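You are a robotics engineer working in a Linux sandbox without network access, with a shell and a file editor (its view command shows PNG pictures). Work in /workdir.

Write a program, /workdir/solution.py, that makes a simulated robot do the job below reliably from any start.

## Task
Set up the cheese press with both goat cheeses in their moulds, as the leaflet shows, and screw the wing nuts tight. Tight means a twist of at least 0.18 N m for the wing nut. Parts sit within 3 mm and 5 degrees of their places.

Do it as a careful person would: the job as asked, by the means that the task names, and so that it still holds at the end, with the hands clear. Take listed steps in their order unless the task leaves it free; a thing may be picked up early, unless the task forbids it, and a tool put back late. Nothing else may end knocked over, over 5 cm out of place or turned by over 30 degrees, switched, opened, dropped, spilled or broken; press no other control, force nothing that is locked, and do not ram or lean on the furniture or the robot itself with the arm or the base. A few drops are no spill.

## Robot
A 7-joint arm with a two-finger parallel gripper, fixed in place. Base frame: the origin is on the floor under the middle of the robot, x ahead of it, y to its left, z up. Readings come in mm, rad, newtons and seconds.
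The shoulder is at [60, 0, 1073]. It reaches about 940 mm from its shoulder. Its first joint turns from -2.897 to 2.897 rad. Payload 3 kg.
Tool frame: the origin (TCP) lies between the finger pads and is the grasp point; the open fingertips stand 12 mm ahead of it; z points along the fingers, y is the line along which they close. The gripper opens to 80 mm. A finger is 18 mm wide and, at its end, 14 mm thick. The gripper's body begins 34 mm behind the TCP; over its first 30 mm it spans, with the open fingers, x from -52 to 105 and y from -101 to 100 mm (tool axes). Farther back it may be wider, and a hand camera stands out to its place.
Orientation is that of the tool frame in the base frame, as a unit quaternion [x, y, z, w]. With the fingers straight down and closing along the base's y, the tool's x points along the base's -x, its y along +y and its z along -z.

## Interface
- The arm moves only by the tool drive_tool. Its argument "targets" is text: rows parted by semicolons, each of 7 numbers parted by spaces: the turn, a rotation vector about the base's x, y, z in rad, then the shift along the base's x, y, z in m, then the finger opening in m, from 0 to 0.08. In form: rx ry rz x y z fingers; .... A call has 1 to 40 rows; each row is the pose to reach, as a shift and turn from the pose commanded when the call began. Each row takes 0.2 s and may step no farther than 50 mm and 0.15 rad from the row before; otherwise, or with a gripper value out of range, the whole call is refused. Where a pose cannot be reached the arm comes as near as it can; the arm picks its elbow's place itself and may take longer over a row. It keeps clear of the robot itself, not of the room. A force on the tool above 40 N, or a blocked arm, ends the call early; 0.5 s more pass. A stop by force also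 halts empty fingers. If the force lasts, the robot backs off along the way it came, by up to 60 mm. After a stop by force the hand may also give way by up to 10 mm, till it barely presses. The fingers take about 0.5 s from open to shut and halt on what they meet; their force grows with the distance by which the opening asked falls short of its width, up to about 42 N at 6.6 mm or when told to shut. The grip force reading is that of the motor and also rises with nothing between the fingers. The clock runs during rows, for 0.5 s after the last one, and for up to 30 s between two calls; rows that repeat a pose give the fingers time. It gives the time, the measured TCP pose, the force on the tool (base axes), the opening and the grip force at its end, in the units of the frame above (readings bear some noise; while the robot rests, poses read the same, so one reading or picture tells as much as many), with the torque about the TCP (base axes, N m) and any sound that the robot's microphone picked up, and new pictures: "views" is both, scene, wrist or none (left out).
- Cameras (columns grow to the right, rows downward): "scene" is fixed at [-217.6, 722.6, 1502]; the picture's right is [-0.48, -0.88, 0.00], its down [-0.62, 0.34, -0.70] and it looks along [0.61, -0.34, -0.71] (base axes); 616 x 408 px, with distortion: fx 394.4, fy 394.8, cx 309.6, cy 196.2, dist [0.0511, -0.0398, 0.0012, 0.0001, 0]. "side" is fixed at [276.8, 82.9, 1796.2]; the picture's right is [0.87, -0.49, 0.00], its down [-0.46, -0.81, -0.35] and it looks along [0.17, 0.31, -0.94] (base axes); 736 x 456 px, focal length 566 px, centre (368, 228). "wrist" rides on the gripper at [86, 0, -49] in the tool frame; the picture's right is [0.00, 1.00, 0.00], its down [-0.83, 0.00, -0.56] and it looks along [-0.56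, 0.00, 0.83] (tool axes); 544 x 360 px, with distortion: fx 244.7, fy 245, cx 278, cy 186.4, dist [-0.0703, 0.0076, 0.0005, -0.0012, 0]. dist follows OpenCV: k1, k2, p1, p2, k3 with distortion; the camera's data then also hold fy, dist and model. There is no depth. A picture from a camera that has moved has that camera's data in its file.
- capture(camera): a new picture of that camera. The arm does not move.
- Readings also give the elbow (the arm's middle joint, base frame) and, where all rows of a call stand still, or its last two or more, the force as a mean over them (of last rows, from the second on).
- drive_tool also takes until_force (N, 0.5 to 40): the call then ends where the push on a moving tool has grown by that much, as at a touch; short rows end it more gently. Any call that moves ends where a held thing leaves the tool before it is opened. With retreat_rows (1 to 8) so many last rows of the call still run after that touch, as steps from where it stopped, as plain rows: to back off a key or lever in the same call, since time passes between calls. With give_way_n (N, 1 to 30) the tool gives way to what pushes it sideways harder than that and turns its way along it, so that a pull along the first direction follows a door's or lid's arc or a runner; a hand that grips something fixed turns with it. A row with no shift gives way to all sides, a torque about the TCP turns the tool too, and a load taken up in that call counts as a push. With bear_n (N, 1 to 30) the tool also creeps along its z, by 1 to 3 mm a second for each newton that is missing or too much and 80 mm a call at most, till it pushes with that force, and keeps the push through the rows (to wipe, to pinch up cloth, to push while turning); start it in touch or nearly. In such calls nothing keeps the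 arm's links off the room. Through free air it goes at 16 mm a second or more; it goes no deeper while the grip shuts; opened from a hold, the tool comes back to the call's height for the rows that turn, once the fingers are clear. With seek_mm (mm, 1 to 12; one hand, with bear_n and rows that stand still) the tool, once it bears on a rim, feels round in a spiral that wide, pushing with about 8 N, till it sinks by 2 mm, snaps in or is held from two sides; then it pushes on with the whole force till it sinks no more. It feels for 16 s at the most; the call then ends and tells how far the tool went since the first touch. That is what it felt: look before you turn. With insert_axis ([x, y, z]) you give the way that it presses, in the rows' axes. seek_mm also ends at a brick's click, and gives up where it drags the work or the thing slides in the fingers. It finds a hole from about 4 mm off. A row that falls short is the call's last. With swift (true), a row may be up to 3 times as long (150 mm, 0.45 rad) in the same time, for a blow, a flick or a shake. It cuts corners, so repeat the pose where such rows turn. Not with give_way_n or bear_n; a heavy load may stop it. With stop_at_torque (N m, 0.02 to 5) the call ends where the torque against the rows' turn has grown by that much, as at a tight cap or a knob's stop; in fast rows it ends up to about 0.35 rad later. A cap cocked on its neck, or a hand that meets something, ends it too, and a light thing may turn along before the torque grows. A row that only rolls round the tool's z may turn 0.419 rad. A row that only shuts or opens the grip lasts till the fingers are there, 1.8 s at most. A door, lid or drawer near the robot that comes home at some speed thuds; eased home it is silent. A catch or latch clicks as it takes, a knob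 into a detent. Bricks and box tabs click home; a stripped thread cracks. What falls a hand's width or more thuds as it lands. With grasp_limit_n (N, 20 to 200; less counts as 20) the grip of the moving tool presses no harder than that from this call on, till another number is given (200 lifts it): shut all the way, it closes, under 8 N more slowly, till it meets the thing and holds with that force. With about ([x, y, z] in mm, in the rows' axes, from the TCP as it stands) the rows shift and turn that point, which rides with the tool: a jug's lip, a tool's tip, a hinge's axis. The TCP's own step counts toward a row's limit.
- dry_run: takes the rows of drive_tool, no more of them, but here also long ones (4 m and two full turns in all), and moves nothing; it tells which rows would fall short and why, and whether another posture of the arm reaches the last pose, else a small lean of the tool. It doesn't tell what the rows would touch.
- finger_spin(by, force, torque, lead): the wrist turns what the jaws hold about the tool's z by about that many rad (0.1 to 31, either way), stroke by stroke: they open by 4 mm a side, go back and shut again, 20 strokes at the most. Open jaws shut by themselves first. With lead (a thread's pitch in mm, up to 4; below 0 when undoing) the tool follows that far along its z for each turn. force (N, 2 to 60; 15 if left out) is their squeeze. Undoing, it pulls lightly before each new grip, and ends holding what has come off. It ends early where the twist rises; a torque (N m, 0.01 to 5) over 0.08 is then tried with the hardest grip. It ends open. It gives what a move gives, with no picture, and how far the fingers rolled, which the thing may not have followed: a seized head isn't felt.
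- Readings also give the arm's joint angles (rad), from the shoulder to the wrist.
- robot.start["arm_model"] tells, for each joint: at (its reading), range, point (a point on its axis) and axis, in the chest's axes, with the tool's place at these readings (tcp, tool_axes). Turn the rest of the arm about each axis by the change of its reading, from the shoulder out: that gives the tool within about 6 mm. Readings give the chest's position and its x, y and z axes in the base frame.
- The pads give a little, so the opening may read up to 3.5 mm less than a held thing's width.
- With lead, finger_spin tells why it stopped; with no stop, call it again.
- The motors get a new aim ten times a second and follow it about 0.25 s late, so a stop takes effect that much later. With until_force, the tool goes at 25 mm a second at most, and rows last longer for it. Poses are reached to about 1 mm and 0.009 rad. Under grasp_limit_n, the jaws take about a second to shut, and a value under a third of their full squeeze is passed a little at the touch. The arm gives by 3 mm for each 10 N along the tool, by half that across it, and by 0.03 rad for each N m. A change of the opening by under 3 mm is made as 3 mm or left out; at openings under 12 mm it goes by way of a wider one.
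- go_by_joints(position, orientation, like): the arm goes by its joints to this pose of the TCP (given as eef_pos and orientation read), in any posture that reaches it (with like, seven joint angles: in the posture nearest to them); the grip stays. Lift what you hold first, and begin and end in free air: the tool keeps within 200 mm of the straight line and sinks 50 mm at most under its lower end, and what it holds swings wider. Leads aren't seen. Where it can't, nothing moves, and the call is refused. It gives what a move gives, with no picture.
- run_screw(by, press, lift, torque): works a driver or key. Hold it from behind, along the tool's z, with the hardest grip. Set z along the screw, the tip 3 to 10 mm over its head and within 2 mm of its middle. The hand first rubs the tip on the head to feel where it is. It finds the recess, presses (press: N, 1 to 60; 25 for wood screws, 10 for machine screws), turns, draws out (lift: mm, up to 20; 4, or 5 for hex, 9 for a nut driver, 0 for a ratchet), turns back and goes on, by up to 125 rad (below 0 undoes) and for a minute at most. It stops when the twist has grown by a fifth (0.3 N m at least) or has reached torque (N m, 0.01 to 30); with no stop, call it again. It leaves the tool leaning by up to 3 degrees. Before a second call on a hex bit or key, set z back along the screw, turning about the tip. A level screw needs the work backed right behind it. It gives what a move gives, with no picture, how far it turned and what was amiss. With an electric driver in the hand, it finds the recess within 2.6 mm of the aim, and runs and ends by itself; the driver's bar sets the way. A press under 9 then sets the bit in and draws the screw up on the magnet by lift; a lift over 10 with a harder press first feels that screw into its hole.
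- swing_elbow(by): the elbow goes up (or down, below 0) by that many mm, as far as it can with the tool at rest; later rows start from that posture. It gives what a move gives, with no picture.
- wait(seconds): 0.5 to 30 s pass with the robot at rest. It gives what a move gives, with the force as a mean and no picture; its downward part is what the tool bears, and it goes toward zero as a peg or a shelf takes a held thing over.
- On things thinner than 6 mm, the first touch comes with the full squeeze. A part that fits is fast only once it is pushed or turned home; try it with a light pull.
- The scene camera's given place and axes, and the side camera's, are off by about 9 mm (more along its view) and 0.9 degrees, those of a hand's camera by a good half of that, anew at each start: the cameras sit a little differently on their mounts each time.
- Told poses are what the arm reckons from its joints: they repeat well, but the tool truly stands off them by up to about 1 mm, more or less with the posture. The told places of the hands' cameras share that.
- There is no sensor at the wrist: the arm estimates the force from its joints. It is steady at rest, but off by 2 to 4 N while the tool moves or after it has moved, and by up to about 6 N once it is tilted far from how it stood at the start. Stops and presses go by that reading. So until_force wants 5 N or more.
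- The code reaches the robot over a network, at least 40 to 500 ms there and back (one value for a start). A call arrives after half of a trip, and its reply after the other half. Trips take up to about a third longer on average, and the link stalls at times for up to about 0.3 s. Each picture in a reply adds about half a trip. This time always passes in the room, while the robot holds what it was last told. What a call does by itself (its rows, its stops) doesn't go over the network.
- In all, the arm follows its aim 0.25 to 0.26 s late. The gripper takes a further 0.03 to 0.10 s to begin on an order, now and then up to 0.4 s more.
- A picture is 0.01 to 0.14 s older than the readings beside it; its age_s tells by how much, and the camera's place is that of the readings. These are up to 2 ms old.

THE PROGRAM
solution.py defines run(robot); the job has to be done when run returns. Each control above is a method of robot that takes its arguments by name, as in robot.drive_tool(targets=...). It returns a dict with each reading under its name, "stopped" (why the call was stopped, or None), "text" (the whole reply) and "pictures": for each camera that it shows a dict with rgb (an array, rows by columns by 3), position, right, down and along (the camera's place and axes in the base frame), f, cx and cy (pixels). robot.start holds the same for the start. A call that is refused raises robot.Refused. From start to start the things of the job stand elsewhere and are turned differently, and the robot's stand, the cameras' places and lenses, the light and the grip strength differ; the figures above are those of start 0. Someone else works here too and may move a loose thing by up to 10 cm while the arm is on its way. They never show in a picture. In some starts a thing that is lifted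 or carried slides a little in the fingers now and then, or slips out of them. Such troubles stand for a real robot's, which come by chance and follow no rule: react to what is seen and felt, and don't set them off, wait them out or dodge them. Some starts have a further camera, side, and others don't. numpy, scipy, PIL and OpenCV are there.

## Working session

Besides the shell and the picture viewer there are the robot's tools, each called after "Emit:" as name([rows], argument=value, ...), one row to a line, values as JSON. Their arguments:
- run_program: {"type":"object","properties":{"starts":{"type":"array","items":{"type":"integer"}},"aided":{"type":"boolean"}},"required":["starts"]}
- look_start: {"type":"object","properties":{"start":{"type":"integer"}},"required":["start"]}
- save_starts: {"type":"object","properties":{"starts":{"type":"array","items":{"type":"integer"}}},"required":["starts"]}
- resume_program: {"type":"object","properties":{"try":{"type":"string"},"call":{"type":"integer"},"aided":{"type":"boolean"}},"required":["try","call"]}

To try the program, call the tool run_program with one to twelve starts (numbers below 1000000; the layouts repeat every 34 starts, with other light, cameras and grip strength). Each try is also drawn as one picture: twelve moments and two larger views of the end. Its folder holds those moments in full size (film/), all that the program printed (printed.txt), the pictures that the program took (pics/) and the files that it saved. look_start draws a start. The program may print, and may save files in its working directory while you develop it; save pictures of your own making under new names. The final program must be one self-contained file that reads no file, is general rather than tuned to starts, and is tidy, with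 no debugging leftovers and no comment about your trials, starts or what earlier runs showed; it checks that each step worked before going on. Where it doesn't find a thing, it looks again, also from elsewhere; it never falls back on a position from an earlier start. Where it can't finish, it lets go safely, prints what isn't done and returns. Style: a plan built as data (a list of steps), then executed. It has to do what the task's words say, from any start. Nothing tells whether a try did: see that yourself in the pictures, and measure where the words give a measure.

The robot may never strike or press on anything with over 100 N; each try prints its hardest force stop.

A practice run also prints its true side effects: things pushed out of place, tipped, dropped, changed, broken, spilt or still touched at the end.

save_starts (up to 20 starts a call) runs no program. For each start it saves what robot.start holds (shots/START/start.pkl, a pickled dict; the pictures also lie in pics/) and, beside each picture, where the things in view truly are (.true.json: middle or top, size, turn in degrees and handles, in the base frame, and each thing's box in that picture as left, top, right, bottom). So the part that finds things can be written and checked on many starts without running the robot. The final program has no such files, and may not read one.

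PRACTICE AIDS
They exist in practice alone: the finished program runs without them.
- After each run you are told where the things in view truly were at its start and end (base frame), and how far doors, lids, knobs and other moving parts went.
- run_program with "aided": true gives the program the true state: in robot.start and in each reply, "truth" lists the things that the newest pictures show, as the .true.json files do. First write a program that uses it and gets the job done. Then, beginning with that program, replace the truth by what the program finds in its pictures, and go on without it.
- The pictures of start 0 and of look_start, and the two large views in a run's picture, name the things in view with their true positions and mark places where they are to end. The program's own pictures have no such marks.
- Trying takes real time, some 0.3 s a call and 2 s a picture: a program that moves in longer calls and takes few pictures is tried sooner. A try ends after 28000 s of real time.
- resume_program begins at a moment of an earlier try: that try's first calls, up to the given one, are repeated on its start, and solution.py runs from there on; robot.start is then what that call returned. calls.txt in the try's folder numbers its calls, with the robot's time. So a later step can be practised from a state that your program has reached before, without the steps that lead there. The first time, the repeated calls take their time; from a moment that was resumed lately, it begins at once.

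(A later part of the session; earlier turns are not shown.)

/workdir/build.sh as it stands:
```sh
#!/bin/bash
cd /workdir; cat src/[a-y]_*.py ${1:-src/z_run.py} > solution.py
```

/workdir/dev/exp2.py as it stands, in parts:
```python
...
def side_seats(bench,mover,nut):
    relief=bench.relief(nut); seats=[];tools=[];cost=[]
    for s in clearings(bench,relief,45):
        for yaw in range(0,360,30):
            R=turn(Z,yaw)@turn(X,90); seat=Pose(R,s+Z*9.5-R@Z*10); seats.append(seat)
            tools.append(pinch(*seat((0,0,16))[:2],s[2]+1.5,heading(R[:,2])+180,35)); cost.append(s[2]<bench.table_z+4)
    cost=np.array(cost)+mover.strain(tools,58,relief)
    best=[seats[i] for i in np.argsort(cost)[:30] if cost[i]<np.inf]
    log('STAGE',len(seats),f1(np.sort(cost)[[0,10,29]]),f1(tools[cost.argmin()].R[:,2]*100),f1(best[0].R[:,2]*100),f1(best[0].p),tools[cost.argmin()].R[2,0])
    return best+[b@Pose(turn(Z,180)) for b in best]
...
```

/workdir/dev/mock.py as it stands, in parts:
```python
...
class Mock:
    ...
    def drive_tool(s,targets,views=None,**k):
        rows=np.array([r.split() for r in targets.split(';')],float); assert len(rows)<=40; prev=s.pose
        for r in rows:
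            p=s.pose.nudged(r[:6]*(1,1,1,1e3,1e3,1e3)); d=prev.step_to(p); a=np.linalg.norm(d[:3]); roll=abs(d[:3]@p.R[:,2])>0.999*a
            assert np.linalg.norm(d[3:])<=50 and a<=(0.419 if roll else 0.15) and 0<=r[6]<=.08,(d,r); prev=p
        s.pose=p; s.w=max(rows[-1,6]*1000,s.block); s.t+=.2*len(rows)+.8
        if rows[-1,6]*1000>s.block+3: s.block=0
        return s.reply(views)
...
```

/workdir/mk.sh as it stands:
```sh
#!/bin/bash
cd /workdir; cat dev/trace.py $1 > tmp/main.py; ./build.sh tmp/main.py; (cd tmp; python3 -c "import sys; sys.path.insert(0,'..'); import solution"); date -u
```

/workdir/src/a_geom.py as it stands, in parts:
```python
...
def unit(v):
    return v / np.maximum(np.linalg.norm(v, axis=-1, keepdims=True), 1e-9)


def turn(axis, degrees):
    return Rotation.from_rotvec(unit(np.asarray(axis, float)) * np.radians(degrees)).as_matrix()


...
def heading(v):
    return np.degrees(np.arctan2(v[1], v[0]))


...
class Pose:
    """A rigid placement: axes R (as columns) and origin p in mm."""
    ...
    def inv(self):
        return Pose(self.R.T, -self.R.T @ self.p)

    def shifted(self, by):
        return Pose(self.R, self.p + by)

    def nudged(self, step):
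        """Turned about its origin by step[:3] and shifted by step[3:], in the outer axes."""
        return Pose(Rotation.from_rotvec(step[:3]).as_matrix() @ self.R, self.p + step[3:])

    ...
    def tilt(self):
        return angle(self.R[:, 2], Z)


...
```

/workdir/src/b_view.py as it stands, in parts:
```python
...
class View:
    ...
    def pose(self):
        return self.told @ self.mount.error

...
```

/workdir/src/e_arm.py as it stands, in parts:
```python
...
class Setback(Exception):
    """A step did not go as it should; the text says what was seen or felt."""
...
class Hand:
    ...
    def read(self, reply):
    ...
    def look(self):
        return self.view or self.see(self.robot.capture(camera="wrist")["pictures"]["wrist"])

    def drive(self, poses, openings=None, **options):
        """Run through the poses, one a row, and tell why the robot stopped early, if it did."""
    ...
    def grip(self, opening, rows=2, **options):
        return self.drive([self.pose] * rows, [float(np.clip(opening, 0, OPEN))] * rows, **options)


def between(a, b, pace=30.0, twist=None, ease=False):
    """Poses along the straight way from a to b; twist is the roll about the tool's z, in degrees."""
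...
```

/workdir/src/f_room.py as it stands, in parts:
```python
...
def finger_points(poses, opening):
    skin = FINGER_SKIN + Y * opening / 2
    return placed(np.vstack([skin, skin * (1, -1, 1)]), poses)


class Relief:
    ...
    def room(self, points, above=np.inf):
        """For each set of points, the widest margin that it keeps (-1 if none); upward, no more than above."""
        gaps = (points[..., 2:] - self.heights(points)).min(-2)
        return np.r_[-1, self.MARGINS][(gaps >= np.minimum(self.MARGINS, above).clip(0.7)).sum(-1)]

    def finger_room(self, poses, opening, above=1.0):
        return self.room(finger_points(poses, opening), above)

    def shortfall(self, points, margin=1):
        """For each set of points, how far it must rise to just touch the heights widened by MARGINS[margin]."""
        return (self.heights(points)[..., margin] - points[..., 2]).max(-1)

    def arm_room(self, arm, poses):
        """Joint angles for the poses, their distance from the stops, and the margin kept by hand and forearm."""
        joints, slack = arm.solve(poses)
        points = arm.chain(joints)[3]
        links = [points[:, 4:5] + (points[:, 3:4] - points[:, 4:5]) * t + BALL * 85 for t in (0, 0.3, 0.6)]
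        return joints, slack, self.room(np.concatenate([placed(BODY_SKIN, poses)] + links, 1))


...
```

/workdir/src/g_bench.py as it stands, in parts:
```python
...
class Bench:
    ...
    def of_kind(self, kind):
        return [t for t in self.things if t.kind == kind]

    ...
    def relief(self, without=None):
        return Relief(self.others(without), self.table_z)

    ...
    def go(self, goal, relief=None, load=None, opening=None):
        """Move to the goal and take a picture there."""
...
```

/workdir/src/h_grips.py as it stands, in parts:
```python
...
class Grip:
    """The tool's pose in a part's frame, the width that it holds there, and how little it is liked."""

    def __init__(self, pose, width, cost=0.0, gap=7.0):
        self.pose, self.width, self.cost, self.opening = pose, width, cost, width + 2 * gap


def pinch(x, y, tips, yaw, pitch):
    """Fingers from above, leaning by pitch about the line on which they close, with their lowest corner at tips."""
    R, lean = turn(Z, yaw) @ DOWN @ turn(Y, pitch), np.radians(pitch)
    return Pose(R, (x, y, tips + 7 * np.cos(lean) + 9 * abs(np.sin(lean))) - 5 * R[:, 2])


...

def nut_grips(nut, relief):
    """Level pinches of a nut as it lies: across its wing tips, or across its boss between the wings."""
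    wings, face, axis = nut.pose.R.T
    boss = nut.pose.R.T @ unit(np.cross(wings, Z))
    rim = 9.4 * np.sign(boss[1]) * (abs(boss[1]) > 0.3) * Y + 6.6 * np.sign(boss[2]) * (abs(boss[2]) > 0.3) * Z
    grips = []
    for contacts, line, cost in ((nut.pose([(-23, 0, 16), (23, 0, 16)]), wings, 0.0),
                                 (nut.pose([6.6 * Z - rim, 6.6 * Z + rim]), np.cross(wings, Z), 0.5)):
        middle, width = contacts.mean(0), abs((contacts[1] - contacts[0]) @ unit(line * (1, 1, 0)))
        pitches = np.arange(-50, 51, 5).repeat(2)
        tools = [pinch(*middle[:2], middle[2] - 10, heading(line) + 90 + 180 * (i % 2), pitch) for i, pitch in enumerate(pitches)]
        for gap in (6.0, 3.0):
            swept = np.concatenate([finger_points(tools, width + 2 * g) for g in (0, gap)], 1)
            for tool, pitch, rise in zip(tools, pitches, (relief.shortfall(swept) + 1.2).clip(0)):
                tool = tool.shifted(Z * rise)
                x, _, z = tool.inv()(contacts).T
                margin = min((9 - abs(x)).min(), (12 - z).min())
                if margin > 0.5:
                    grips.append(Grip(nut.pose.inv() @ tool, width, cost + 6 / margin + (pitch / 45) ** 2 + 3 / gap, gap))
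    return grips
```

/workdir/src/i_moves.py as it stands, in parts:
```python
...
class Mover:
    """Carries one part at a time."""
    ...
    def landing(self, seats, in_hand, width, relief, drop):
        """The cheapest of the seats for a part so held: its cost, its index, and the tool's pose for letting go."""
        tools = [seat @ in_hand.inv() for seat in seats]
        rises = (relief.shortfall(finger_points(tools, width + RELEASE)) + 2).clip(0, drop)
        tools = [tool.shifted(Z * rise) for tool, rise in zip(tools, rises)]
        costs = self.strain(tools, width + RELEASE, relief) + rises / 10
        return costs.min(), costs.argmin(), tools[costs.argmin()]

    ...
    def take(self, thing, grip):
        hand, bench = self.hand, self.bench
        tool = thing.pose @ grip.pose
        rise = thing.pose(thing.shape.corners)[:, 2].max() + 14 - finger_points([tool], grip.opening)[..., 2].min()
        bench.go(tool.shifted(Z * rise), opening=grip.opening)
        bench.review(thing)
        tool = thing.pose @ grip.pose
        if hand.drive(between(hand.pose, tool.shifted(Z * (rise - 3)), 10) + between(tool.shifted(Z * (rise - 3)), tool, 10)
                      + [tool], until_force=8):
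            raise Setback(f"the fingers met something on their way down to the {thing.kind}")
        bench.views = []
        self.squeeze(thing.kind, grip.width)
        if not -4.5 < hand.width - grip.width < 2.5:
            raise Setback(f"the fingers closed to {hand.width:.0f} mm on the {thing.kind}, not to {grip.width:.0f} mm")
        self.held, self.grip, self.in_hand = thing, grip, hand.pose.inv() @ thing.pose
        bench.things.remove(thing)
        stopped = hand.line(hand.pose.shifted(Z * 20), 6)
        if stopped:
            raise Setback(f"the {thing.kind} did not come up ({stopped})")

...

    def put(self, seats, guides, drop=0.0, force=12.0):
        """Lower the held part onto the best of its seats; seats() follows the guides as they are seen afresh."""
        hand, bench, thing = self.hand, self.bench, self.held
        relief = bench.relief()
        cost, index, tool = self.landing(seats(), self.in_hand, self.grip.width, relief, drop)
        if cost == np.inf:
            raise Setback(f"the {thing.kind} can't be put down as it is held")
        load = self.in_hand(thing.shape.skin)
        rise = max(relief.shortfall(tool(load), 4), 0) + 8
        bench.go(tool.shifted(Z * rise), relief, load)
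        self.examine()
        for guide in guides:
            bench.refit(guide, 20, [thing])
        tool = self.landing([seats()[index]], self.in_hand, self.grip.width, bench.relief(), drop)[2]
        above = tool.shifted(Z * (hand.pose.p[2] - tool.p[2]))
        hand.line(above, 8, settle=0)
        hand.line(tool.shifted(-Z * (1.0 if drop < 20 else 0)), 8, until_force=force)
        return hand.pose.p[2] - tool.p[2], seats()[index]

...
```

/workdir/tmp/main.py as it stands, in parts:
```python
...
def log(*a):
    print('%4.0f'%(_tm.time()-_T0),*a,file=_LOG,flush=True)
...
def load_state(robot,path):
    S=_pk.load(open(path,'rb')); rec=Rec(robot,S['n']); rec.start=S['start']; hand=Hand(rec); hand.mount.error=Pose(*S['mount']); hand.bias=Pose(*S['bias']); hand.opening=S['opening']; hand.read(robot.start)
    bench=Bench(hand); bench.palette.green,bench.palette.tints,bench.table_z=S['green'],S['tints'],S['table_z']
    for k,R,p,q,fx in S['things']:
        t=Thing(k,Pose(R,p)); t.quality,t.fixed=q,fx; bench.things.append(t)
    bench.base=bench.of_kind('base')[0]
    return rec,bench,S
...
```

View /workdir/tmp/v.png

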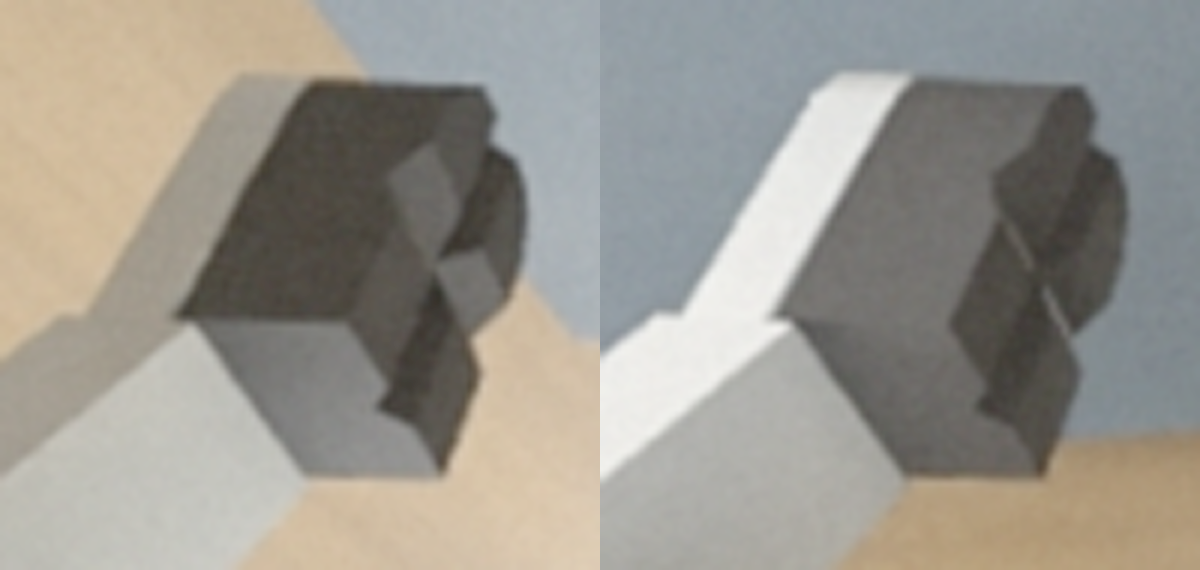

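```bash
cd /workdir && python3 - <<'E'
p='src/h_grips.py'; s=open(p).read()
s=s[:s.index('def nut_grips')]+'''def nut_grips(nut, relief):
    """Level pinches of a nut as it lies: across its wing tips, or across its boss between the wings."""
    skin, wings = nut.pose(nut.shape.points), unit(nut.pose.R[:, 0] * (1, 1, 0))
    afloat = np.clip(-relief.shortfall(skin, 0), -2, 2.5)
    grips = []
    for points, line in ((skin, wings), (skin[nut.shape.owner == 0], np.cross(wings, Z))):
        reach = points @ line
        sides = points[reach > reach.max() - 0.9], points[reach < reach.min() + 0.9]
        middle, width = (sides[0].mean(0) + sides[1].mean(0)) / 2, np.ptp(reach)
        pitches = np.arange(-50, 51, 5).repeat(2)
        tools = [pinch(*middle[:2], middle[2] - 10, heading(line) + 90 + 180 * (i % 2), pitch) for i, pitch in enumerate(pitches)]
        for gap in (6.0, 3.0):
            swept = np.concatenate([finger_points(tools, width + 2 * g) for g in (0, gap)], 1)
            for tool, pitch, rise in zip(tools, pitches, (relief.shortfall(swept) + afloat + 0.8).clip(0)):
                tool = tool.shifted(Z * rise)
                hold = min(np.minimum(9 - abs(x), 12 - z).max() for x, _, z in (tool.inv()(side).T for side in sides))
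                if hold > 1.2:
                    grips.append(Grip(nut.pose.inv() @ tool, width, 8 / hold + (pitch / 45) ** 2 + 3 / gap, gap))
    return grips
'''
open(p,'w').write(s)
E
cat > tmp/n1.py <<'E'
import sys,pickle,os; sys.path[:0]=['/workdir','/workdir/dev']; import mock; from solution import *
np.set_printoptions(precision=2,suppress=True,linewidth=200)
tape=pickle.load(open('/workdir/runs/009_start0/tape.pkl','rb'))
robot=mock.Mock(pickle.load(open('/workdir/shots/0/start.pkl','rb')),tape[-1][2])
rec,bench,S=load_state(robot,'/workdir/runs/009_start0/state_bar.pkl'); mover=Mover(bench); B=bench.base
for t in bench.things: print(t.kind,t.pose.p,'%.1f'%t.pose.tilt())
nut=max(bench.of_kind('nut'),key=lambda t:t.pose.p[1]); nut.pose=nut.pose.nudged(np.r_[np.radians([3.3,17.7,-.9]),2.7,-.4,-.2])
around,without=bench.relief(),bench.relief(nut); seats=side_seats(bench,mover,nut)
for g in nut_grips(nut,without):
    if g.opening-g.width<7: continue
    t=nut.pose@g.pose; j,sl,room=around.arm_room(bench.arm,[t])
    if room[0]<0: continue
    c,i,tool=mover.landing(seats,g.pose.inv(),g.width,without,8)
    print('%.0f'%g.width,'z',t.R[:,2],'xz %.2f'%t.R[2,0],'c%.1f'%g.cost,around.finger_room([t],g.opening),sl,room,'land %.1f'%c,tool.R[:,2],'xz %.2f'%tool.R[2,0])
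E
./mk.sh dev/exp2.py; python3 tmp/n1.py | head -60
```

```text
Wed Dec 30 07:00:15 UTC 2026
base [510.27 394.85 741.62] 0.0
leaflet [680.38 540.53 740.2 ] 0.0
mould board [343.4  634.61 740.25] 0.0
curd board [718.42 245.   739.58] 0.0
nut [690.02 273.87 758.54] 91.3
nut [733.19 118.1  756.03] 125.7
pan [511.18 395.86 755.13] 0.7
mould [479.76 424.35 758.89] 1.1
mould [542.69 366.7  757.93] 2.1
cheese [478.54 423.81 759.99] 5.0
cheese [541.52 370.2  759.33] 5.3
follower [478.79 424.34 797.25] 0.4
follower [542.47 370.17 796.58] 1.7
bar [510.67 395.33 837.17] 0.5
45 z [ 0.08  0.49 -0.87] xz -0.50 c4.3 [4.5] [0.88] [3.] land inf [ 0.02 -0.57 -0.82] xz -0.49
45 z [ 0.06  0.42 -0.91] xz -0.42 c4.3 [4.5] [0.88] [1.5] land inf [-0.02 -0.51 -0.86] xz -0.41
45 z [ 0.05  0.34 -0.94] xz -0.34 c4.2 [4.5] [0.88] [1.5] land inf [-0.07 -0.45 -0.89] xz -0.34
45 z [ 0.05  0.34 -0.94] xz 0.34 c4.2 [4.5] [0.47] [1.5] land inf [-0.07 -0.45 -0.89] xz 0.34
45 z [ 0.06  0.42 -0.91] xz 0.42 c4.3 [4.5] [0.64] [1.5] land inf [-0.02 -0.51 -0.86] xz 0.41
45 z [ 0.08  0.49 -0.87] xz 0.50 c4.3 [4.5] [0.79] [4.5] land inf [ 0.02 -0.57 -0.82] xz 0.49
45 z [ 0.09  0.57 -0.82] xz 0.57 c4.6 [4.5] [0.88] [6.] land inf [ 0.07 -0.63 -0.77] xz 0.56
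45 z [ 0.1   0.64 -0.77] xz 0.64 c5.7 [4.5] [0.87] [9.] land inf [ 0.12 -0.68 -0.72] xz 0.62
45 z [ 0.11  0.7  -0.71] xz 0.71 c5.1 [4.5] [0.87] [6.] land inf [ 0.17 -0.73 -0.67] xz 0.68
45 z [ 0.12  0.76 -0.64] xz 0.77 c5.5 [4.5] [0.86] [1.5] land inf [ 0.22 -0.77 -0.6 ] xz 0.74
13 z [-0.49  0.08 -0.87] xz -0.50 c1.9 [-1.] [0.26] [3.] land 1.6 [ 0.19  0.1  -0.98] xz -0.21
13 z [-0.42  0.06 -0.91] xz -0.42 c1.8 [-1.] [0.5] [12.] land 1.6 [ 0.11  0.05 -0.99] xz -0.12
13 z [-0.34  0.05 -0.94] xz -0.34 c1.7 [-1.] [0.66] [18.] land 1.6 [ 0.04  0.01 -1.  ] xz -0.04
13 z [-0.26  0.04 -0.97] xz -0.26 c1.6 [-1.] [0.73] [18.] land 1.6 [-0.04 -0.03 -1.  ] xz 0.05
13 z [-0.17  0.03 -0.98] xz -0.17 c1.5 [-1.] [0.78] [18.] land 1.7 [ 0.14  0.01 -0.99] xz 0.14
13 z [-0.09  0.01 -1.  ] xz -0.09 c1.4 [0.] [0.82] [18.] land 1.9 [ 0.22  0.01 -0.97] xz 0.22
13 z [ 0.  0. -1.] xz -0.00 c1.4 [0.] [0.85] [18.] land 2.0 [ 0.31  0.01 -0.95] xz 0.31
13 z [ 0.09 -0.01 -1.  ] xz 0.09 c1.5 [0.] [0.87] [18.] land 2.0 [ 0.34 -0.19 -0.92] xz 0.39
13 z [ 0.17 -0.03 -0.98] xz 0.17 c1.5 [-1.] [0.89] [18.] land 1.9 [ 0.24 -0.4  -0.88] xz 0.47
13 z [-0.17  0.03 -0.98] xz 0.17 c1.5 [-1.] [0.78] [4.5] land 1.7 [ 0.14  0.01 -0.99] xz -0.14
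13 z [ 0.26 -0.04 -0.97] xz 0.26 c1.6 [-1.] [0.9] [18.] land 1.9 [ 0.46  0.28 -0.84] xz 0.54
13 z [-0.26  0.04 -0.97] xz 0.26 c1.6 [-1.] [0.73] [9.] land 1.6 [-0.01  0.05 -1.  ] xz -0.05
13 z [ 0.34 -0.05 -0.94] xz 0.34 c1.7 [-1.] [0.89] [12.] land 2.3 [ 0.53  0.31 -0.79] xz 0.61
13 z [-0.34  0.05 -0.94] xz 0.34 c1.7 [-1.] [0.66] [18.] land 1.6 [-0.01 -0.04 -1.  ] xz 0.04
13 z [ 0.42 -0.06 -0.91] xz 0.42 c1.8 [-1.] [0.85] [9.] land 2.7 [ 0.58  0.35 -0.73] xz 0.68
13 z [-0.42  0.06 -0.91] xz 0.42 c1.8 [-1.] [0.5] [18.] land 1.6 [-0.01 -0.12 -0.99] xz 0.12
13 z [ 0.49 -0.08 -0.87] xz 0.50 c1.9 [-1.] [0.85] [3.] land 4.3 [ 0.64  0.38 -0.67] xz 0.74
13 z [-0.49  0.08 -0.87] xz 0.50 c1.9 [-1.] [0.26] [18.] land 1.6 [-0.01 -0.21 -0.98] xz 0.21
13 z [-0.57  0.09 -0.82] xz 0.57 c2.0 [-1.] [-0.16] [4.5] land 1.6 [-0.25  0.16 -0.96] xz 0.30
13 z [-0.76  0.12 -0.64] xz 0.77 c2.7 [-1.] [-2.05] [1.5] land 1.7 [-0.26  0.47 -0.85] xz 0.53
```

```bash
cd /workdir && sed -i 's/for gap in (6.0, 3.0):/for gap in (10.0, 6.0, 3.0):/' src/h_grips.py && python3 - <<'E'
p='dev/exp2.py'; s=open(p).read()
s=s.replace("        seats=side_seats(bench,mover,nut)\n","""        for pitch in (0,40,-20):
            t=pinch(690,200,748+12,10,pitch); bench.go(t,opening=50); t=pinch(690,200,748,10,pitch)
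            hand.line(t.shifted(Z*3),5); hand.line(t.shifted(-Z*4),1.0,until_force=6); log('TOUCH',pitch,'%.1f'%(hand.pose.p[2]-t.p[2]),'low %.1f'%finger_points([hand.pose],50)[...,2].min()); hand.look(); log('low %.1f'%finger_points([hand.pose],50)[...,2].min())
        seats=side_seats(bench,mover,nut)
""")
open(p,'w').write(s)
E
./mk.sh dev/exp2.py && python3 dev/mock.py /workdir/runs/009_start0 -1
```

```text
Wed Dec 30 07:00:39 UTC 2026
Traceback (most recent call last):
  File "/workdir/solution.py", line 1227, in run
    t=pinch(690,200,748+12,10,pitch); bench.go(t,opening=50); t=pinch(690,200,748,10,pitch)
                                      ~~~~~~~~^^^^^^^^^^^^^^
  File "/workdir/solution.py", line 871, in go
    raise Setback("there is no clear way for the hand")
solution.Setback: there is no clear way for the hand

mock done 14.600000000000001 4 1.526667594909668
```

Emit:
resume_program(try="009_start0", call=99, aided=true)

```text
start 0: the program ran to its end; ended at 333 s after 6 calls; force stops 0; side effects: cp right is still touched; picture: runs/011_start0/film.png
truly, at the start (base frame, mm): cheese press base middle [511.0, 395.0, 802.0], turned -42.0 degrees; whey pan middle [197.0, 634.0, 757.0], turned -74.0 degrees; cheese mould middle [337.0, 665.0, 775.0], turned -127.0 degrees; fresh goat cheese middle [634.0, 223.0, 765.0], turned -45.0 degrees; wooden follower middle [827.0, 294.0, 768.0], turned 76.0 degrees; cheese mould middle [412.0, 576.0, 775.0], turned -87.0 degrees; fresh goat cheese middle [697.0, 160.0, 765.0], turned -45.0 degrees; wooden follower middle [745.0, 351.0, 768.0], turned 27.0 degrees; pressure bar middle [411.0, 701.0, 763.0], turned -45.0 degrees; wing nut middle [692.0, 285.0, 757.0], turned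 172.0 degrees; wing nut middle [742.0, 114.0, 749.0], turned 64.0 degrees
truly, at the end (base frame, mm): cheese press base middle [511.0, 395.0, 802.0], turned -42.0 degrees; whey pan middle [511.0, 395.0, 764.0], turned -42.0 degrees; cheese mould middle [543.0, 368.0, 786.0], turned -43.0 degrees; wooden follower middle [543.0, 369.0, 817.0], turned 165.0 degrees; cheese mould middle [480.0, 424.0, 786.0], turned 123.0 degrees; wooden follower middle [480.0, 424.0, 817.0], turned -177.0 degrees; pressure bar middle [511.0, 395.0, 844.0], turned 138.0 degrees; wing nut middle [694.0, 285.0, 757.0], turned 172.0 degrees; wing nut middle [742.0, 114.0, 748.0], turned 65.0 degrees; curd board middle [718.0, 245.0, 744.0], turned -45.0 degrees; cheese press leaflet middle [749.0, 605.0, 873.0], turned -47.0 degrees
Traceback (most recent call last):
  File "solution.py", line 1227, in run
    t=pinch(690,200,748+12,10,pitch); bench.go(t,opening=50); t=pinch(690,200,748,10,pitch)
                                      ~~~~~~~~^^^^^^^^^^^^^^
  File "solution.py", line 871, in go
    raise Setback("there is no clear way for the hand")
<run_path>.Setback: there is no clear way for the hand
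```

```bash
cd /workdir && sed -i 's/for pitch in (0,40,-20):/for yaw,pitch in ((10,0),(10,-20),(190,40)):/; s/748+12,10,pitch/748+15,yaw,pitch/; s/748,10,pitch/748,yaw,pitch/' dev/exp2.py && ./mk.sh dev/exp2.py && python3 dev/mock.py /workdir/runs/009_start0 -1; tail -5 runs/011_start0/log.txt
```

```text
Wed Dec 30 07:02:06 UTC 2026
Traceback (most recent call last):
  File "/workdir/solution.py", line 1233, in run
    move(rec,bench,mover,nut,mover.choose(nut,nut_grips(nut,bench.relief(nut)),seats,0),lambda:seats)
    ~~~~^^^^^^^^^^^^^^^^^^^^^^^^^^^^^^^^^^^^^^^^^^^^^^^^^^^^^^^^^^^^^^^^^^^^^^^^^^^^^^^^^^^^^^^^^^^^^
  File "/workdir/solution.py", line 1214, in move
    log('GRIP',f1(grip.pose.p),f1((nut.pose@grip.pose).R[:,2]*100),f1(grip.pose.R[:,2]*100),grip.width,grip.opening,grip.cost)
                  ^^^^^^^^^
AttributeError: 'NoneType' object has no attribute 'pose'

mock done 54.4 14 3.4653286933898926
  15 #102 drive 12 {'views': 'wrist'} t329 [689.5 199.5 771.9] F[1.5 -1.8 -0.5] M-0.09 w50.0 g0.1 q3 -0.11 q7 0.05 
  16 #103 drive 3  t330 [690.6 199.3 763.3] F[1.1 -1.8 0.5] M-0.01 w50.0 g0.1 q3 -0.10 q7 0.05 
  19 #104 drive 9 {'until_force': 6} t332 [690.1 199.5 760.6] F[1.0 -2.1 0.9] M-0.02 w50.0 g0.2 q3 -0.11 q7 0.07 stopped in row 7: the force on the tool changed by as much as was asked; the commanded pose now lies on the row's line, as far along as the tool got
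  19 TOUCH 0 0.5 low 748.3
  20 low 748.2
```

```bash
cd /workdir && sed -i 's/heading(R\[:,2\])+180,35/heading(R[:,2]),35/' dev/exp2.py && ./mk.sh dev/exp2.py && python3 dev/mock.py /workdir/runs/009_start0 -1; grep -v '#' tmp/log.txt
```

```text
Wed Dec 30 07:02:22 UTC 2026
Traceback (most recent call last):
  File "/workdir/solution.py", line 1233, in run
    move(rec,bench,mover,nut,mover.choose(nut,nut_grips(nut,bench.relief(nut)),seats,0),lambda:seats)
    ~~~~^^^^^^^^^^^^^^^^^^^^^^^^^^^^^^^^^^^^^^^^^^^^^^^^^^^^^^^^^^^^^^^^^^^^^^^^^^^^^^^^^^^^^^^^^^^^^
  File "/workdir/solution.py", line 1214, in move
    log('GRIP',f1(grip.pose.p),f1((nut.pose@grip.pose).R[:,2]*100),f1(grip.pose.R[:,2]*100),grip.width,grip.opening,grip.cost)
                  ^^^^^^^^^
AttributeError: 'NoneType' object has no attribute 'pose'

mock done 59.6 14 4.392962455749512
   1 INSPECT q0.80 d[0.0 0.0 0.0] r[0.0 0.0 0.0]  [-0.3 100.0 -2.3]
   1 TOUCH 0 -4.0 low 744.0
   1 low 744.0
   1 TOUCH -20 -4.0 low 744.0
   1 low 744.0
   2 TOUCH 40 -4.0 low 744.0
   2 low 744.0
   2 STAGE 384 [1.6 1.6 1.6] [-28.7 49.7 -81.9] [-100.0 0.0 0.0] [285.7 672.5 757.8] 0.5735764363510459
   3 GRIP [-0.0 3.2 6.5] [0.0 0.0 -100.0] [0.3 -100.0 2.3] 13.619141701159322 33.61914170115932 1.3135931394202869
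   3 TAKEN d[0.0 0.0 0.0] r[0.0 0.0 0.0]
   3 EXAM q0.80 d[0.0 0.0 0.0] r[0.0 0.0 -0.0]
   3 PUT gap -1.0 q0.80 inhand d[0.0 0.0 0.0] r[0.0 0.0 0.0] [2.1 -0.9 -100.0]
   3 AFTER 0.8 d[0.0 0.0 0.0] r[0.0 0.0 0.0] 
   4 INSPECT q0.80 d[0.0 0.0 0.0] r[0.0 0.0 0.0]  [0.0 100.0 0.0]
   4 STATE staged call 125
```

```bash
cd /workdir && sed -i "s/mover.choose(nut,nut_grips(nut,bench.relief(nut)),seats,0)/mover.choose(nut,[g for g in nut_grips(nut,bench.relief(nut)) if g.pose.R[2,2]<-0.1 and g.width>30],seats,0)/" dev/exp2.py && ./mk.sh dev/exp2.py && python3 dev/mock.py /workdir/runs/009_start0 -1; grep -v '#' tmp/log.txt | tail -8
```

```text
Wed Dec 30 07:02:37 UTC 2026
Traceback (most recent call last):
  File "/workdir/solution.py", line 1233, in run
    move(rec,bench,mover,nut,mover.choose(nut,[g for g in nut_grips(nut,bench.relief(nut)) if g.pose.R[2,2]<-0.1 and g.width>30],seats,0),lambda:seats)
    ~~~~^^^^^^^^^^^^^^^^^^^^^^^^^^^^^^^^^^^^^^^^^^^^^^^^^^^^^^^^^^^^^^^^^^^^^^^^^^^^^^^^^^^^^^^^^^^^^^^^^^^^^^^^^^^^^^^^^^^^^^^^^^^^^^^^^^^^^^^^^^^^^^^
  File "/workdir/solution.py", line 1214, in move
    log('GRIP',f1(grip.pose.p),f1((nut.pose@grip.pose).R[:,2]*100),f1(grip.pose.R[:,2]*100),grip.width,grip.opening,grip.cost)
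                  ^^^^^^^^^
AttributeError: 'NoneType' object has no attribute 'pose'

mock done 59.6 14 4.259989023208618
   2 STAGE 384 [1.6 1.6 1.6] [-28.7 49.7 -81.9] [-100.0 0.0 0.0] [285.7 672.5 757.8] 0.5735764363510459
   3 GRIP [-0.0 3.2 6.5] [0.0 0.0 -100.0] [0.3 -100.0 2.3] 13.619141701159322 33.61914170115932 1.3135931394202869
   3 TAKEN d[0.0 0.0 0.0] r[0.0 0.0 0.0]
   3 EXAM q0.80 d[0.0 0.0 0.0] r[0.0 0.0 -0.0]
   3 PUT gap -1.0 q0.80 inhand d[0.0 0.0 0.0] r[0.0 0.0 0.0] [2.1 -0.9 -100.0]
   3 AFTER 0.8 d[0.0 0.0 0.0] r[0.0 0.0 0.0] 
   4 INSPECT q0.80 d[0.0 0.0 0.0] r[0.0 0.0 0.0]  [0.0 100.0 0.0]
   4 STATE staged call 125
```

```bash
cd /workdir && cat > tmp/n1.py <<'E'
import sys,pickle,os; sys.path[:0]=['/workdir','/workdir/dev']; import mock; from solution import *
np.set_printoptions(precision=2,suppress=True,linewidth=200)
tape=pickle.load(open('/workdir/runs/009_start0/tape.pkl','rb'))
robot=mock.Mock(pickle.load(open('/workdir/shots/0/start.pkl','rb')),tape[-1][2])
rec,bench,S=load_state(robot,'/workdir/tmp/state_staged.pkl'); mover=Mover(bench); B=bench.base
nut=max(bench.of_kind('nut'),key=lambda t:t.pose.p[1]); print(nut.pose.p,nut.pose.R)
around,without=bench.relief(),bench.relief(nut); seats=[B.pose@Pose(turn(Z,a),Z*111) for a in range(0,360,15)]
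for g in nut_grips(nut,without):
    if abs(g.opening-g.width-12)>1 or g.width<30 or g.pose.R[2,2]>-.1: continue
    t=nut.pose@g.pose; j,sl,room=around.arm_room(bench.arm,[t])
    c,i,tool=mover.landing(seats,g.pose.inv(),g.width,without,0)
    print('%.0f'%g.width,'z',t.R[:,2],'xz %.2f'%t.R[2,0],'c%.1f'%g.cost,around.finger_room([t],g.opening),sl,room,'land %.1f'%c,tool.R[:,2],'xz %.2f'%tool.R[2,0])
E
python3 tmp/n1.py
```

```text
[296.82 650.77 757.76] [[ 0.5  -0.    0.87]
 [ 0.87  0.   -0.5 ]
 [ 0.    1.    0.  ]]
46 z [-0.66  0.38 -0.64] xz -0.77 c2.9 [0.] [0.76] [-1.] land 1.6 [-0.13 -0.63 -0.77] xz 0.64
46 z [-0.61  0.35 -0.71] xz -0.71 c2.7 [0.] [0.78] [-1.] land 1.6 [ 0.04 -0.71 -0.71] xz 0.71
46 z [-0.56  0.32 -0.77] xz -0.64 c2.5 [0.] [0.8] [-1.] land 2.0 [ 0.04 -0.76 -0.64] xz 0.77
46 z [-0.5   0.29 -0.82] xz -0.57 c2.3 [0.] [0.82] [-1.] land 2.0 [ 0.82  0.04 -0.57] xz 0.82
46 z [-0.43  0.25 -0.87] xz -0.50 c2.1 [0.] [0.84] [1.5] land 2.0 [ 0.86  0.05 -0.5 ] xz 0.87
46 z [-0.37  0.21 -0.91] xz -0.42 c1.9 [0.] [0.85] [9.] land 2.4 [-0.05  0.91 -0.42] xz 0.91
46 z [-0.3   0.17 -0.94] xz -0.34 c1.7 [0.] [0.86] [18.] land 3.0 [ 0.42  0.84 -0.34] xz 0.94
46 z [-0.22  0.13 -0.97] xz -0.26 c1.5 [0.] [0.86] [18.] land 3.1 [ 0.44  0.86 -0.26] xz 0.97
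46 z [-0.15  0.09 -0.98] xz -0.17 c1.4 [0.] [0.86] [18.] land 4.0 [ 0.45  0.88 -0.17] xz 0.98
46 z [-0.15  0.09 -0.98] xz 0.17 c1.4 [0.] [0.6] [18.] land 4.0 [ 0.45  0.88 -0.17] xz -0.98
46 z [-0.22  0.13 -0.97] xz 0.26 c1.5 [0.] [0.72] [18.] land 3.1 [ 0.44  0.86 -0.26] xz -0.97
46 z [-0.3   0.17 -0.94] xz 0.34 c1.7 [0.] [0.83] [18.] land 3.0 [ 0.42  0.84 -0.34] xz -0.94
46 z [-0.37  0.21 -0.91] xz 0.42 c1.9 [0.] [0.85] [18.] land 2.0 [-0.28  0.86 -0.42] xz -0.91
46 z [-0.43  0.25 -0.87] xz 0.50 c2.1 [0.] [0.84] [18.] land 2.0 [-0.05  0.86 -0.5 ] xz -0.87
46 z [-0.5   0.29 -0.82] xz 0.57 c2.3 [0.] [0.82] [18.] land 1.6 [-0.25  0.78 -0.57] xz -0.82
46 z [-0.56  0.32 -0.77] xz 0.64 c2.5 [0.] [0.8] [12.] land 1.6 [-0.04  0.77 -0.64] xz -0.77
46 z [-0.61  0.35 -0.71] xz 0.71 c2.7 [0.] [0.78] [6.] land 1.6 [ 0.15  0.69 -0.71] xz -0.71
46 z [-0.66  0.38 -0.64] xz 0.77 c2.9 [0.] [0.76] [0.] land 1.6 [ 0.13  0.63 -0.77] xz -0.64
```

```bash
cd /workdir && python3 - <<'E'
p='src/h_grips.py'; s=open(p).read()
s=s.replace("    afloat = np.clip(-relief.shortfall(skin, 0), -2, 2.5)\n","")
s=s.replace("(relief.shortfall(swept) + afloat + 0.8).clip(0)","(relief.shortfall(swept) + 1.2).clip(0)")
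s=s.replace("8 / hold + (pitch / 45) ** 2 + 3 / gap, gap))","8 / hold + (pitch / 45) ** 2 + 3 / gap, gap, rise > 0))")
s=s.replace('''    """The tool's pose in a part's frame, the width that it holds there, and how little it is liked."""

    def __init__(self, pose, width, cost=0.0, gap=7.0):
        self.pose, self.width, self.cost, self.opening = pose, width, cost, width + 2 * gap
''','''    """The tool's pose in a part's frame, the width that it holds there, and how little it is liked.

    A low grip has the fingertips just over the ground, which they feel for."""

    def __init__(self, pose, width, cost=0.0, gap=7.0, low=False):
        self.pose, self.width, self.cost, self.opening, self.low = pose, width, cost, width + 2 * gap, low
''')
open(p,'w').write(s)
p='src/i_moves.py'; s=open(p).read()
old=s[s.index("        if hand.drive(between(hand.pose, tool.shifted(Z * (rise - 3)), 10)"):s.index("        bench.views = []\n        self.squeeze")]
new='''        above, short = tool.shifted(Z * (rise - 3)), tool.shifted(Z * 2 * grip.low)
        stopped = hand.drive(between(hand.pose, above, 10) + between(above, short, 10) + [short], until_force=8)
        if grip.low and not stopped:
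            hand.line(tool.shifted(-Z * 6), 1.0, until_force=6)
            hand.line(Pose(tool.R, (*tool.p[:2], hand.pose.p[2] + 0.4)))
        if hand.pose.p[2] > tool.p[2] + 3:
            raise Setback(f"the fingers met something on their way down to the {thing.kind}")
'''
s=s.replace(old,new)
open(p,'w').write(s)
E
./mk.sh dev/exp2.py && python3 dev/mock.py /workdir/runs/009_start0 -1; grep -v '#' tmp/log.txt | tail -8
```

```text
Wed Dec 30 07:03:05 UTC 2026
Traceback (most recent call last):
  File "/workdir/solution.py", line 1235, in run
    move(rec,bench,mover,nut,mover.choose(nut,nut_grips(nut,bench.relief(nut)),seats,3),lambda:seats,3)
    ~~~~^^^^^^^^^^^^^^^^^^^^^^^^^^^^^^^^^^^^^^^^^^^^^^^^^^^^^^^^^^^^^^^^^^^^^^^^^^^^^^^^^^^^^^^^^^^^^^^
  File "/workdir/solution.py", line 1222, in move
    gap,seat=mover.put(seats,[],drop); log('PUT gap %.1f'%gap,'q%.2f'%nut.quality,'inhand',fp(h0,mover.in_hand),f1(bench.hand.pose.R[:,2]*100))
             ~~~~~~~~~^^^^^^^^^^^^^^^
  File "/workdir/solution.py", line 1140, in put
    raise Setback(f"the {thing.kind} can't be put down as it is held")
solution.Setback: the nut can't be put down as it is held

mock done 46.400000000000006 10 2.1517271995544434
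   1 TOUCH -20 -4.0 low 744.0
   1 low 744.0
   1 TOUCH 40 -4.0 low 744.0
   1 low 744.0
   2 STAGE 384 [1.6 1.6 1.6] [-28.7 49.7 -81.9] [-100.0 0.0 0.0] [285.7 672.5 757.8] 0.5735764363510459
   2 GRIP [-0.0 2.4 6.5] [0.0 0.0 -100.0] [0.3 -100.0 2.3] 13.619141701159322 33.61914170115932 1.3135931394202869
   2 TAKEN d[0.0 0.0 0.0] r[0.0 0.0 0.0]
   2 EXAM q0.80 d[0.0 -0.0 0.0] r[-0.0 -0.0 -0.0]
```

```bash
cd /workdir && python3 - <<'E'
p='src/i_moves.py'; s=open(p).read()
old=s[s.index("        hand.line(tool.shifted(-Z * (1.0 if drop < 20"):s.index("        return hand.pose.p[2] - tool.p[2], seats()")]
new='''        near = tool.shifted(Z * min(3, above.p[2] - tool.p[2]))
        hand.drive(between(above, near, 8) + between(near, tool.shifted(-Z * 6 * (drop < 20)), 1.2) , until_force=force)
'''
s=s.replace(old,new).replace("force=12.0","force=7.0")
open(p,'w').write(s)
p='dev/mock.py'; s=open(p).read()
s=s.replace("        s.pose=p; s.w","        if k.get('until_force') in (6,7) and len(rows)>3: p=p.shifted(Z*6)\n        s.pose=p; s.w")
open(p,'w').write(s)
E
sed -i 's/seats,3)/seats,5)/g' dev/exp2.py; ./mk.sh dev/exp2.py && python3 dev/mock.py /workdir/runs/009_start0 -1; grep -v '#' tmp/log.txt | tail -8
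```

```text
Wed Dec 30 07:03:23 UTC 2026
mock done 97.80000000000001 20 3.2684693336486816
   2 STATE staged call 127
   3 GRIP [-0.0 6.4 19.7] [-36.6 21.1 -90.6] [0.0 -90.6 -42.3] 46.000000000000114 66.00000000000011 1.7122860994469336
   3 TAKEN d[0.0 0.0 0.0] r[0.0 0.0 0.0]
   3 EXAM q0.80 d[0.0 0.0 0.0] r[-0.0 -0.0 -0.0]
   3 PUT gap 0.0 q0.80 inhand d[-0.0 -0.0 0.0] r[-0.0 0.0 -0.0] [-88.7 18.7 -42.2]
   3 AFTER 0.8 d[0.0 0.0 0.0] r[0.0 0.0 0.0] 
   3 INSPECT q0.80 d[0.0 0.0 0.0] r[0.0 0.0 0.0]  [-0.0 -0.1 100.0]
   3 STATE stood call 141
```

Emit:
resume_program(try="009_start0", call=99, aided=true)

```text
start 0: the program ran to its end; ended at 405 s after 33 calls; force stops 0; side effects: none; picture: runs/012_start0/film.png
truly, at the start (base frame, mm): cheese press base middle [511.0, 395.0, 802.0], turned -42.0 degrees; whey pan middle [197.0, 634.0, 757.0], turned -74.0 degrees; cheese mould middle [337.0, 665.0, 775.0], turned -127.0 degrees; fresh goat cheese middle [634.0, 223.0, 765.0], turned -45.0 degrees; wooden follower middle [827.0, 294.0, 768.0], turned 76.0 degrees; cheese mould middle [412.0, 576.0, 775.0], turned -87.0 degrees; fresh goat cheese middle [697.0, 160.0, 765.0], turned -45.0 degrees; wooden follower middle [745.0, 351.0, 768.0], turned 27.0 degrees; pressure bar middle [411.0, 701.0, 763.0], turned -45.0 degrees; wing nut middle [692.0, 285.0, 757.0], turned 172.0 degrees; wing nut middle [742.0, 114.0, 749.0], turned 64.0 degrees
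truly, at the end (base frame, mm): cheese press base middle [511.0, 395.0, 802.0], turned -42.0 degrees; whey pan middle [511.0, 395.0, 764.0], turned -42.0 degrees; cheese mould middle [543.0, 368.0, 786.0], turned -43.0 degrees; wooden follower middle [543.0, 369.0, 817.0], turned 165.0 degrees; cheese mould middle [480.0, 424.0, 786.0], turned 123.0 degrees; wooden follower middle [480.0, 424.0, 817.0], turned -177.0 degrees; pressure bar middle [511.0, 395.0, 844.0], turned 138.0 degrees; wing nut middle [705.0, 267.0, 757.0], turned -40.0 degrees; wing nut middle [744.0, 113.0, 748.0], turned 61.0 degrees; curd board middle [721.0, 246.0, 744.0], turned -45.0 degrees; cheese press leaflet middle [749.0, 605.0, 873.0], turned -47.0 degrees
Traceback (most recent call last):
  File "solution.py", line 1239, in run
    move(rec,bench,mover,nut,mover.choose(nut,[g for g in nut_grips(nut,bench.relief(nut)) if g.pose.R[2,2]<-0.1 and g.width>30],seats,0),lambda:seats)
    ~~~~^^^^^^^^^^^^^^^^^^^^^^^^^^^^^^^^^^^^^^^^^^^^^^^^^^^^^^^^^^^^^^^^^^^^^^^^^^^^^^^^^^^^^^^^^^^^^^^^^^^^^^^^^^^^^^^^^^^^^^^^^^^^^^^^^^^^^^^^^^^^^^^
  File "solution.py", line 1221, in move
    mover.take(nut,grip); log('TAKEN',fp(p0,nut.pose)); h0=mover.in_hand
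    ~~~~~~~~~~^^^^^^^^^^
  File "solution.py", line 1113, in take
    raise Setback(f"the fingers closed to {hand.width:.0f} mm on the {thing.kind}, not to {grip.width:.0f} mm")
<run_path>.Setback: the fingers closed to 0 mm on the nut, not to 45 mm
```

```bash
cd /workdir && cut -c1-170 runs/012_start0/log.txt
```

```text
   6 #100 drive 12 {'views': 'wrist'} t319 [694.7 281.6 829.6] F[2.1 -1.2 0.5] M-0.11 w80.1 g0.0 q3 -0.32 q7 1.23 
  12 #101 drive 18 {'views': 'wrist'} t324 [717.0 298.5 823.8] F[1.7 -0.3 2.0] M-0.07 w80.1 g0.0 q3 -0.01 q7 -0.35 
  12 INSPECT q0.78 d[2.8 -0.4 -0.1] r[3.1 17.8 -0.7] err[-0.4 0.3 1.3] tilt 90.7/90 [30.7 95.2 -1.3]
  16 #102 drive 12 {'views': 'wrist'} t328 [689.8 199.6 775.4] F[0.3 -0.5 0.4] M0.00 w50.0 g0.1 q3 -0.11 q7 0.06 
  18 #103 drive 4  t330 [689.9 199.8 762.3] F[0.8 -1.0 1.0] M0.06 w50.0 g0.0 q3 -0.11 q7 0.05 
  21 #104 drive 8 {'until_force': 6} t332 [689.7 200.0 760.2] F[0.4 -0.5 1.0] M0.05 w50.0 g0.0 q3 -0.10 q7 0.05 stopped in row 7: the force on the tool changed by as much
  21 TOUCH 0 0.1 low 748.0
  23 low 748.4
  27 #106 drive 7 {'views': 'wrist'} t335 [688.3 198.9 777.2] F[1.5 -1.9 -1.5] M-0.07 w50.0 g0.1 q3 -0.12 q7 0.07 
  28 #107 drive 4  t336 [689.3 199.3 764.6] F[-0.3 -1.7 -0.2] M0.14 w50.0 g0.0 q3 -0.12 q7 0.07 
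  31 #108 drive 8 {'until_force': 6} t339 [688.7 199.5 762.7] F[1.3 -1.4 0.8] M0.05 w50.0 g0.0 q3 -0.11 q7 0.07 stopped in row 8: the force on the tool changed by as much
  31 TOUCH -20 0.5 low 748.5
  32 low 748.0
  42 #110 drive 40 {'views': 'wrist'} t348 [687.1 199.5 778.3] F[1.0 -3.1 -1.3] M0.20 w50.0 g0.1 q3 -0.79 q7 -1.88 
  44 #111 drive 4  t350 [687.1 198.9 765.9] F[-0.1 -3.2 -1.8] M0.19 w50.0 g0.1 q3 -0.79 q7 -1.89 
  47 #112 drive 8 {'until_force': 6} t352 [686.8 198.7 763.4] F[0.6 -1.7 -0.2] M0.23 w50.0 g0.1 q3 -0.79 q7 -1.89 stopped in row 6: the force on the tool changed by as mu
  47 TOUCH 40 0.3 low 748.3
  48 low 748.3
  48 STAGE 384 [1.6 1.6 1.6] [-28.7 49.7 -81.9] [-100.0 0.0 0.0] [285.7 672.5 757.8] 0.5735764363510459
  48 GRIP [0.6 3.2 6.6] [-8.6 1.3 -99.6] [-22.3 -97.5 1.3] 13.448964526928819 33.44896452692882 1.2359274731220053
  54 #114 drive 17 {'views': 'wrist'} t358 [694.2 279.8 793.9] F[1.4 -0.9 0.6] M0.07 w33.0 g0.0 q3 0.46 q7 -2.38 
  57 #115 drive 5 {'until_force': 8} t360 [695.0 279.0 764.4] F[2.5 -0.9 1.1] M0.05 w33.0 g0.0 q3 0.44 q7 -2.38 
  59 #116 drive 10 {'until_force': 6} t363 [694.7 279.3 761.2] F[1.3 -1.1 0.7] M-0.08 w33.0 g0.1 q3 0.44 q7 -2.37 stopped in row 8: the force on the tool changed by as mu
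  61 #117 drive 2  t364 [694.0 279.5 761.5] F[1.4 -1.5 1.9] M-0.03 w33.2 g0.5 q3 0.45 q7 -2.38 
  73 #118 drive 2 {'grasp_limit_n': 200} t370 [694.7 280.4 761.6] F[2.1 -1.6 0.4] M0.00 w13.8 g42.3 q3 0.45 q7 -2.38 
  78 #119 drive 5  t372 [694.6 280.1 781.1] F[1.1 0.3 -0.1] M-0.06 w13.8 g41.9 q3 0.46 q7 -2.39 
  78 TAKEN d[-0.1 0.1 -0.0] r[0.7 -0.4 0.5]
  80 EXAM q0.90 d[0.3 -0.5 -0.0] r[2.2 0.1 1.5]
  96 #121 drive 23 {'views': 'wrist'} t378 [667.5 214.8 772.2] F[1.5 -0.1 1.2] M0.07 w13.8 g42.0 q3 -0.01 q7 -0.20 
  99 #122 drive 1  t379 [668.3 214.4 771.9] F[2.1 1.5 0.8] M0.01 w13.8 g42.5 q3 -0.01 q7 -0.21 
 106 #123 drive 9 {'until_force': 7.0} t382 [668.6 215.1 762.5] F[0.8 -1.0 1.0] M0.09 w13.8 g41.6 q3 -0.02 q7 -0.19 stopped in row 9: the force on the tool changed by as 
 106 PUT gap -1.5 q0.89 inhand d[0.1 -0.2 -0.0] r[0.2 -0.0 0.2] [-20.3 -9.7 -97.4]
 108 #124 drive 2  t383 [668.7 215.1 762.6] F[1.8 -1.5 0.6] M0.08 w22.8 g0.0 q3 -0.02 q7 -0.19 
 111 #125 drive 5 {'views': 'wrist'} t385 [667.8 215.2 807.1] F[2.0 -1.3 0.7] M-0.04 w22.8 g0.0 q3 -0.01 q7 -0.19 
 111 AFTER 0.8423984372941755 d[1.6 2.4 0.9] r[-8.2 15.3 -4.7] err[0.6 0.4 1.1] tilt 89.9/90
 114 #126 drive 7 {'views': 'wrist'} t388 [675.5 213.4 828.6] F[-0.3 -1.7 -0.1] M-0.05 w80.1 g0.0 q3 -0.04 q7 -0.03 
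 118 #127 drive 13 {'views': 'wrist'} t392 [697.0 217.0 825.0] F[1.1 -0.7 1.9] M0.09 w80.1 g0.1 q3 -0.22 q7 0.96 
 120 INSPECT q0.83 d[0.1 0.0 0.1] r[-0.1 0.0 -0.6] err[0.6 0.4 1.1] tilt 89.8/90 [-30.0 95.4 0.4]
 120 STATE staged call 127
 120 GRIP [-1.7 5.3 19.7] [-20.8 45.4 -86.6] [25.9 -82.4 -50.3] 44.78651844422677 64.78651844422677 3.2603187754287566
 125 #128 drive 10 {'views': 'wrist'} t397 [673.6 204.9 796.3] F[1.0 1.2 0.4] M0.25 w64.9 g0.0 q3 -0.05 q7 0.87 
 127 #129 drive 5 {'until_force': 8} t400 [674.1 204.7 766.0] F[2.7 1.5 0.8] M0.34 w64.9 g0.0 q3 -0.04 q7 0.86 
 130 #130 drive 10 {'until_force': 6} t402 [674.8 204.3 763.9] F[1.1 2.0 2.3] M0.23 w64.9 g0.0 q3 -0.04 q7 0.85 stopped in row 8: the force on the tool changed by as much
 131 #131 drive 2  t404 [673.4 204.7 763.3] F[1.7 1.5 2.7] M0.21 w64.9 g0.1 q3 -0.04 q7 0.85 
 133 #132 drive 2 {'grasp_limit_n': 200} t405 [673.5 205.0 763.1] F[1.5 1.6 0.4] M0.24 w0.0 g33.1 q3 -0.04 q7 0.85 
```

```bash
cd /workdir && ls runs/012_start0/pics | grep png | tail -8; python3 - <<'E'
import cv2,glob,numpy as np
fs=sorted(glob.glob('/workdir/runs/012_start0/pics/*wrist.png'))[-7:]
ims=[cv2.imread(f) for f in fs]
ims=[cv2.resize(i[120:360,150:400],None,fx=1.6,fy=1.6) for i in (ims[0],ims[1],ims[2],ims[3],ims[5],ims[6])]
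cv2.imwrite('/workdir/tmp/v.png',np.vstack([np.hstack(ims[:3]),np.hstack(ims[3:])]))
E
```

```text
150_wrist.png
151_wrist.png
158_wrist.png
159_wrist.png
163_wrist.png
164_wrist.png
165_wrist.png
167_wrist.png
```

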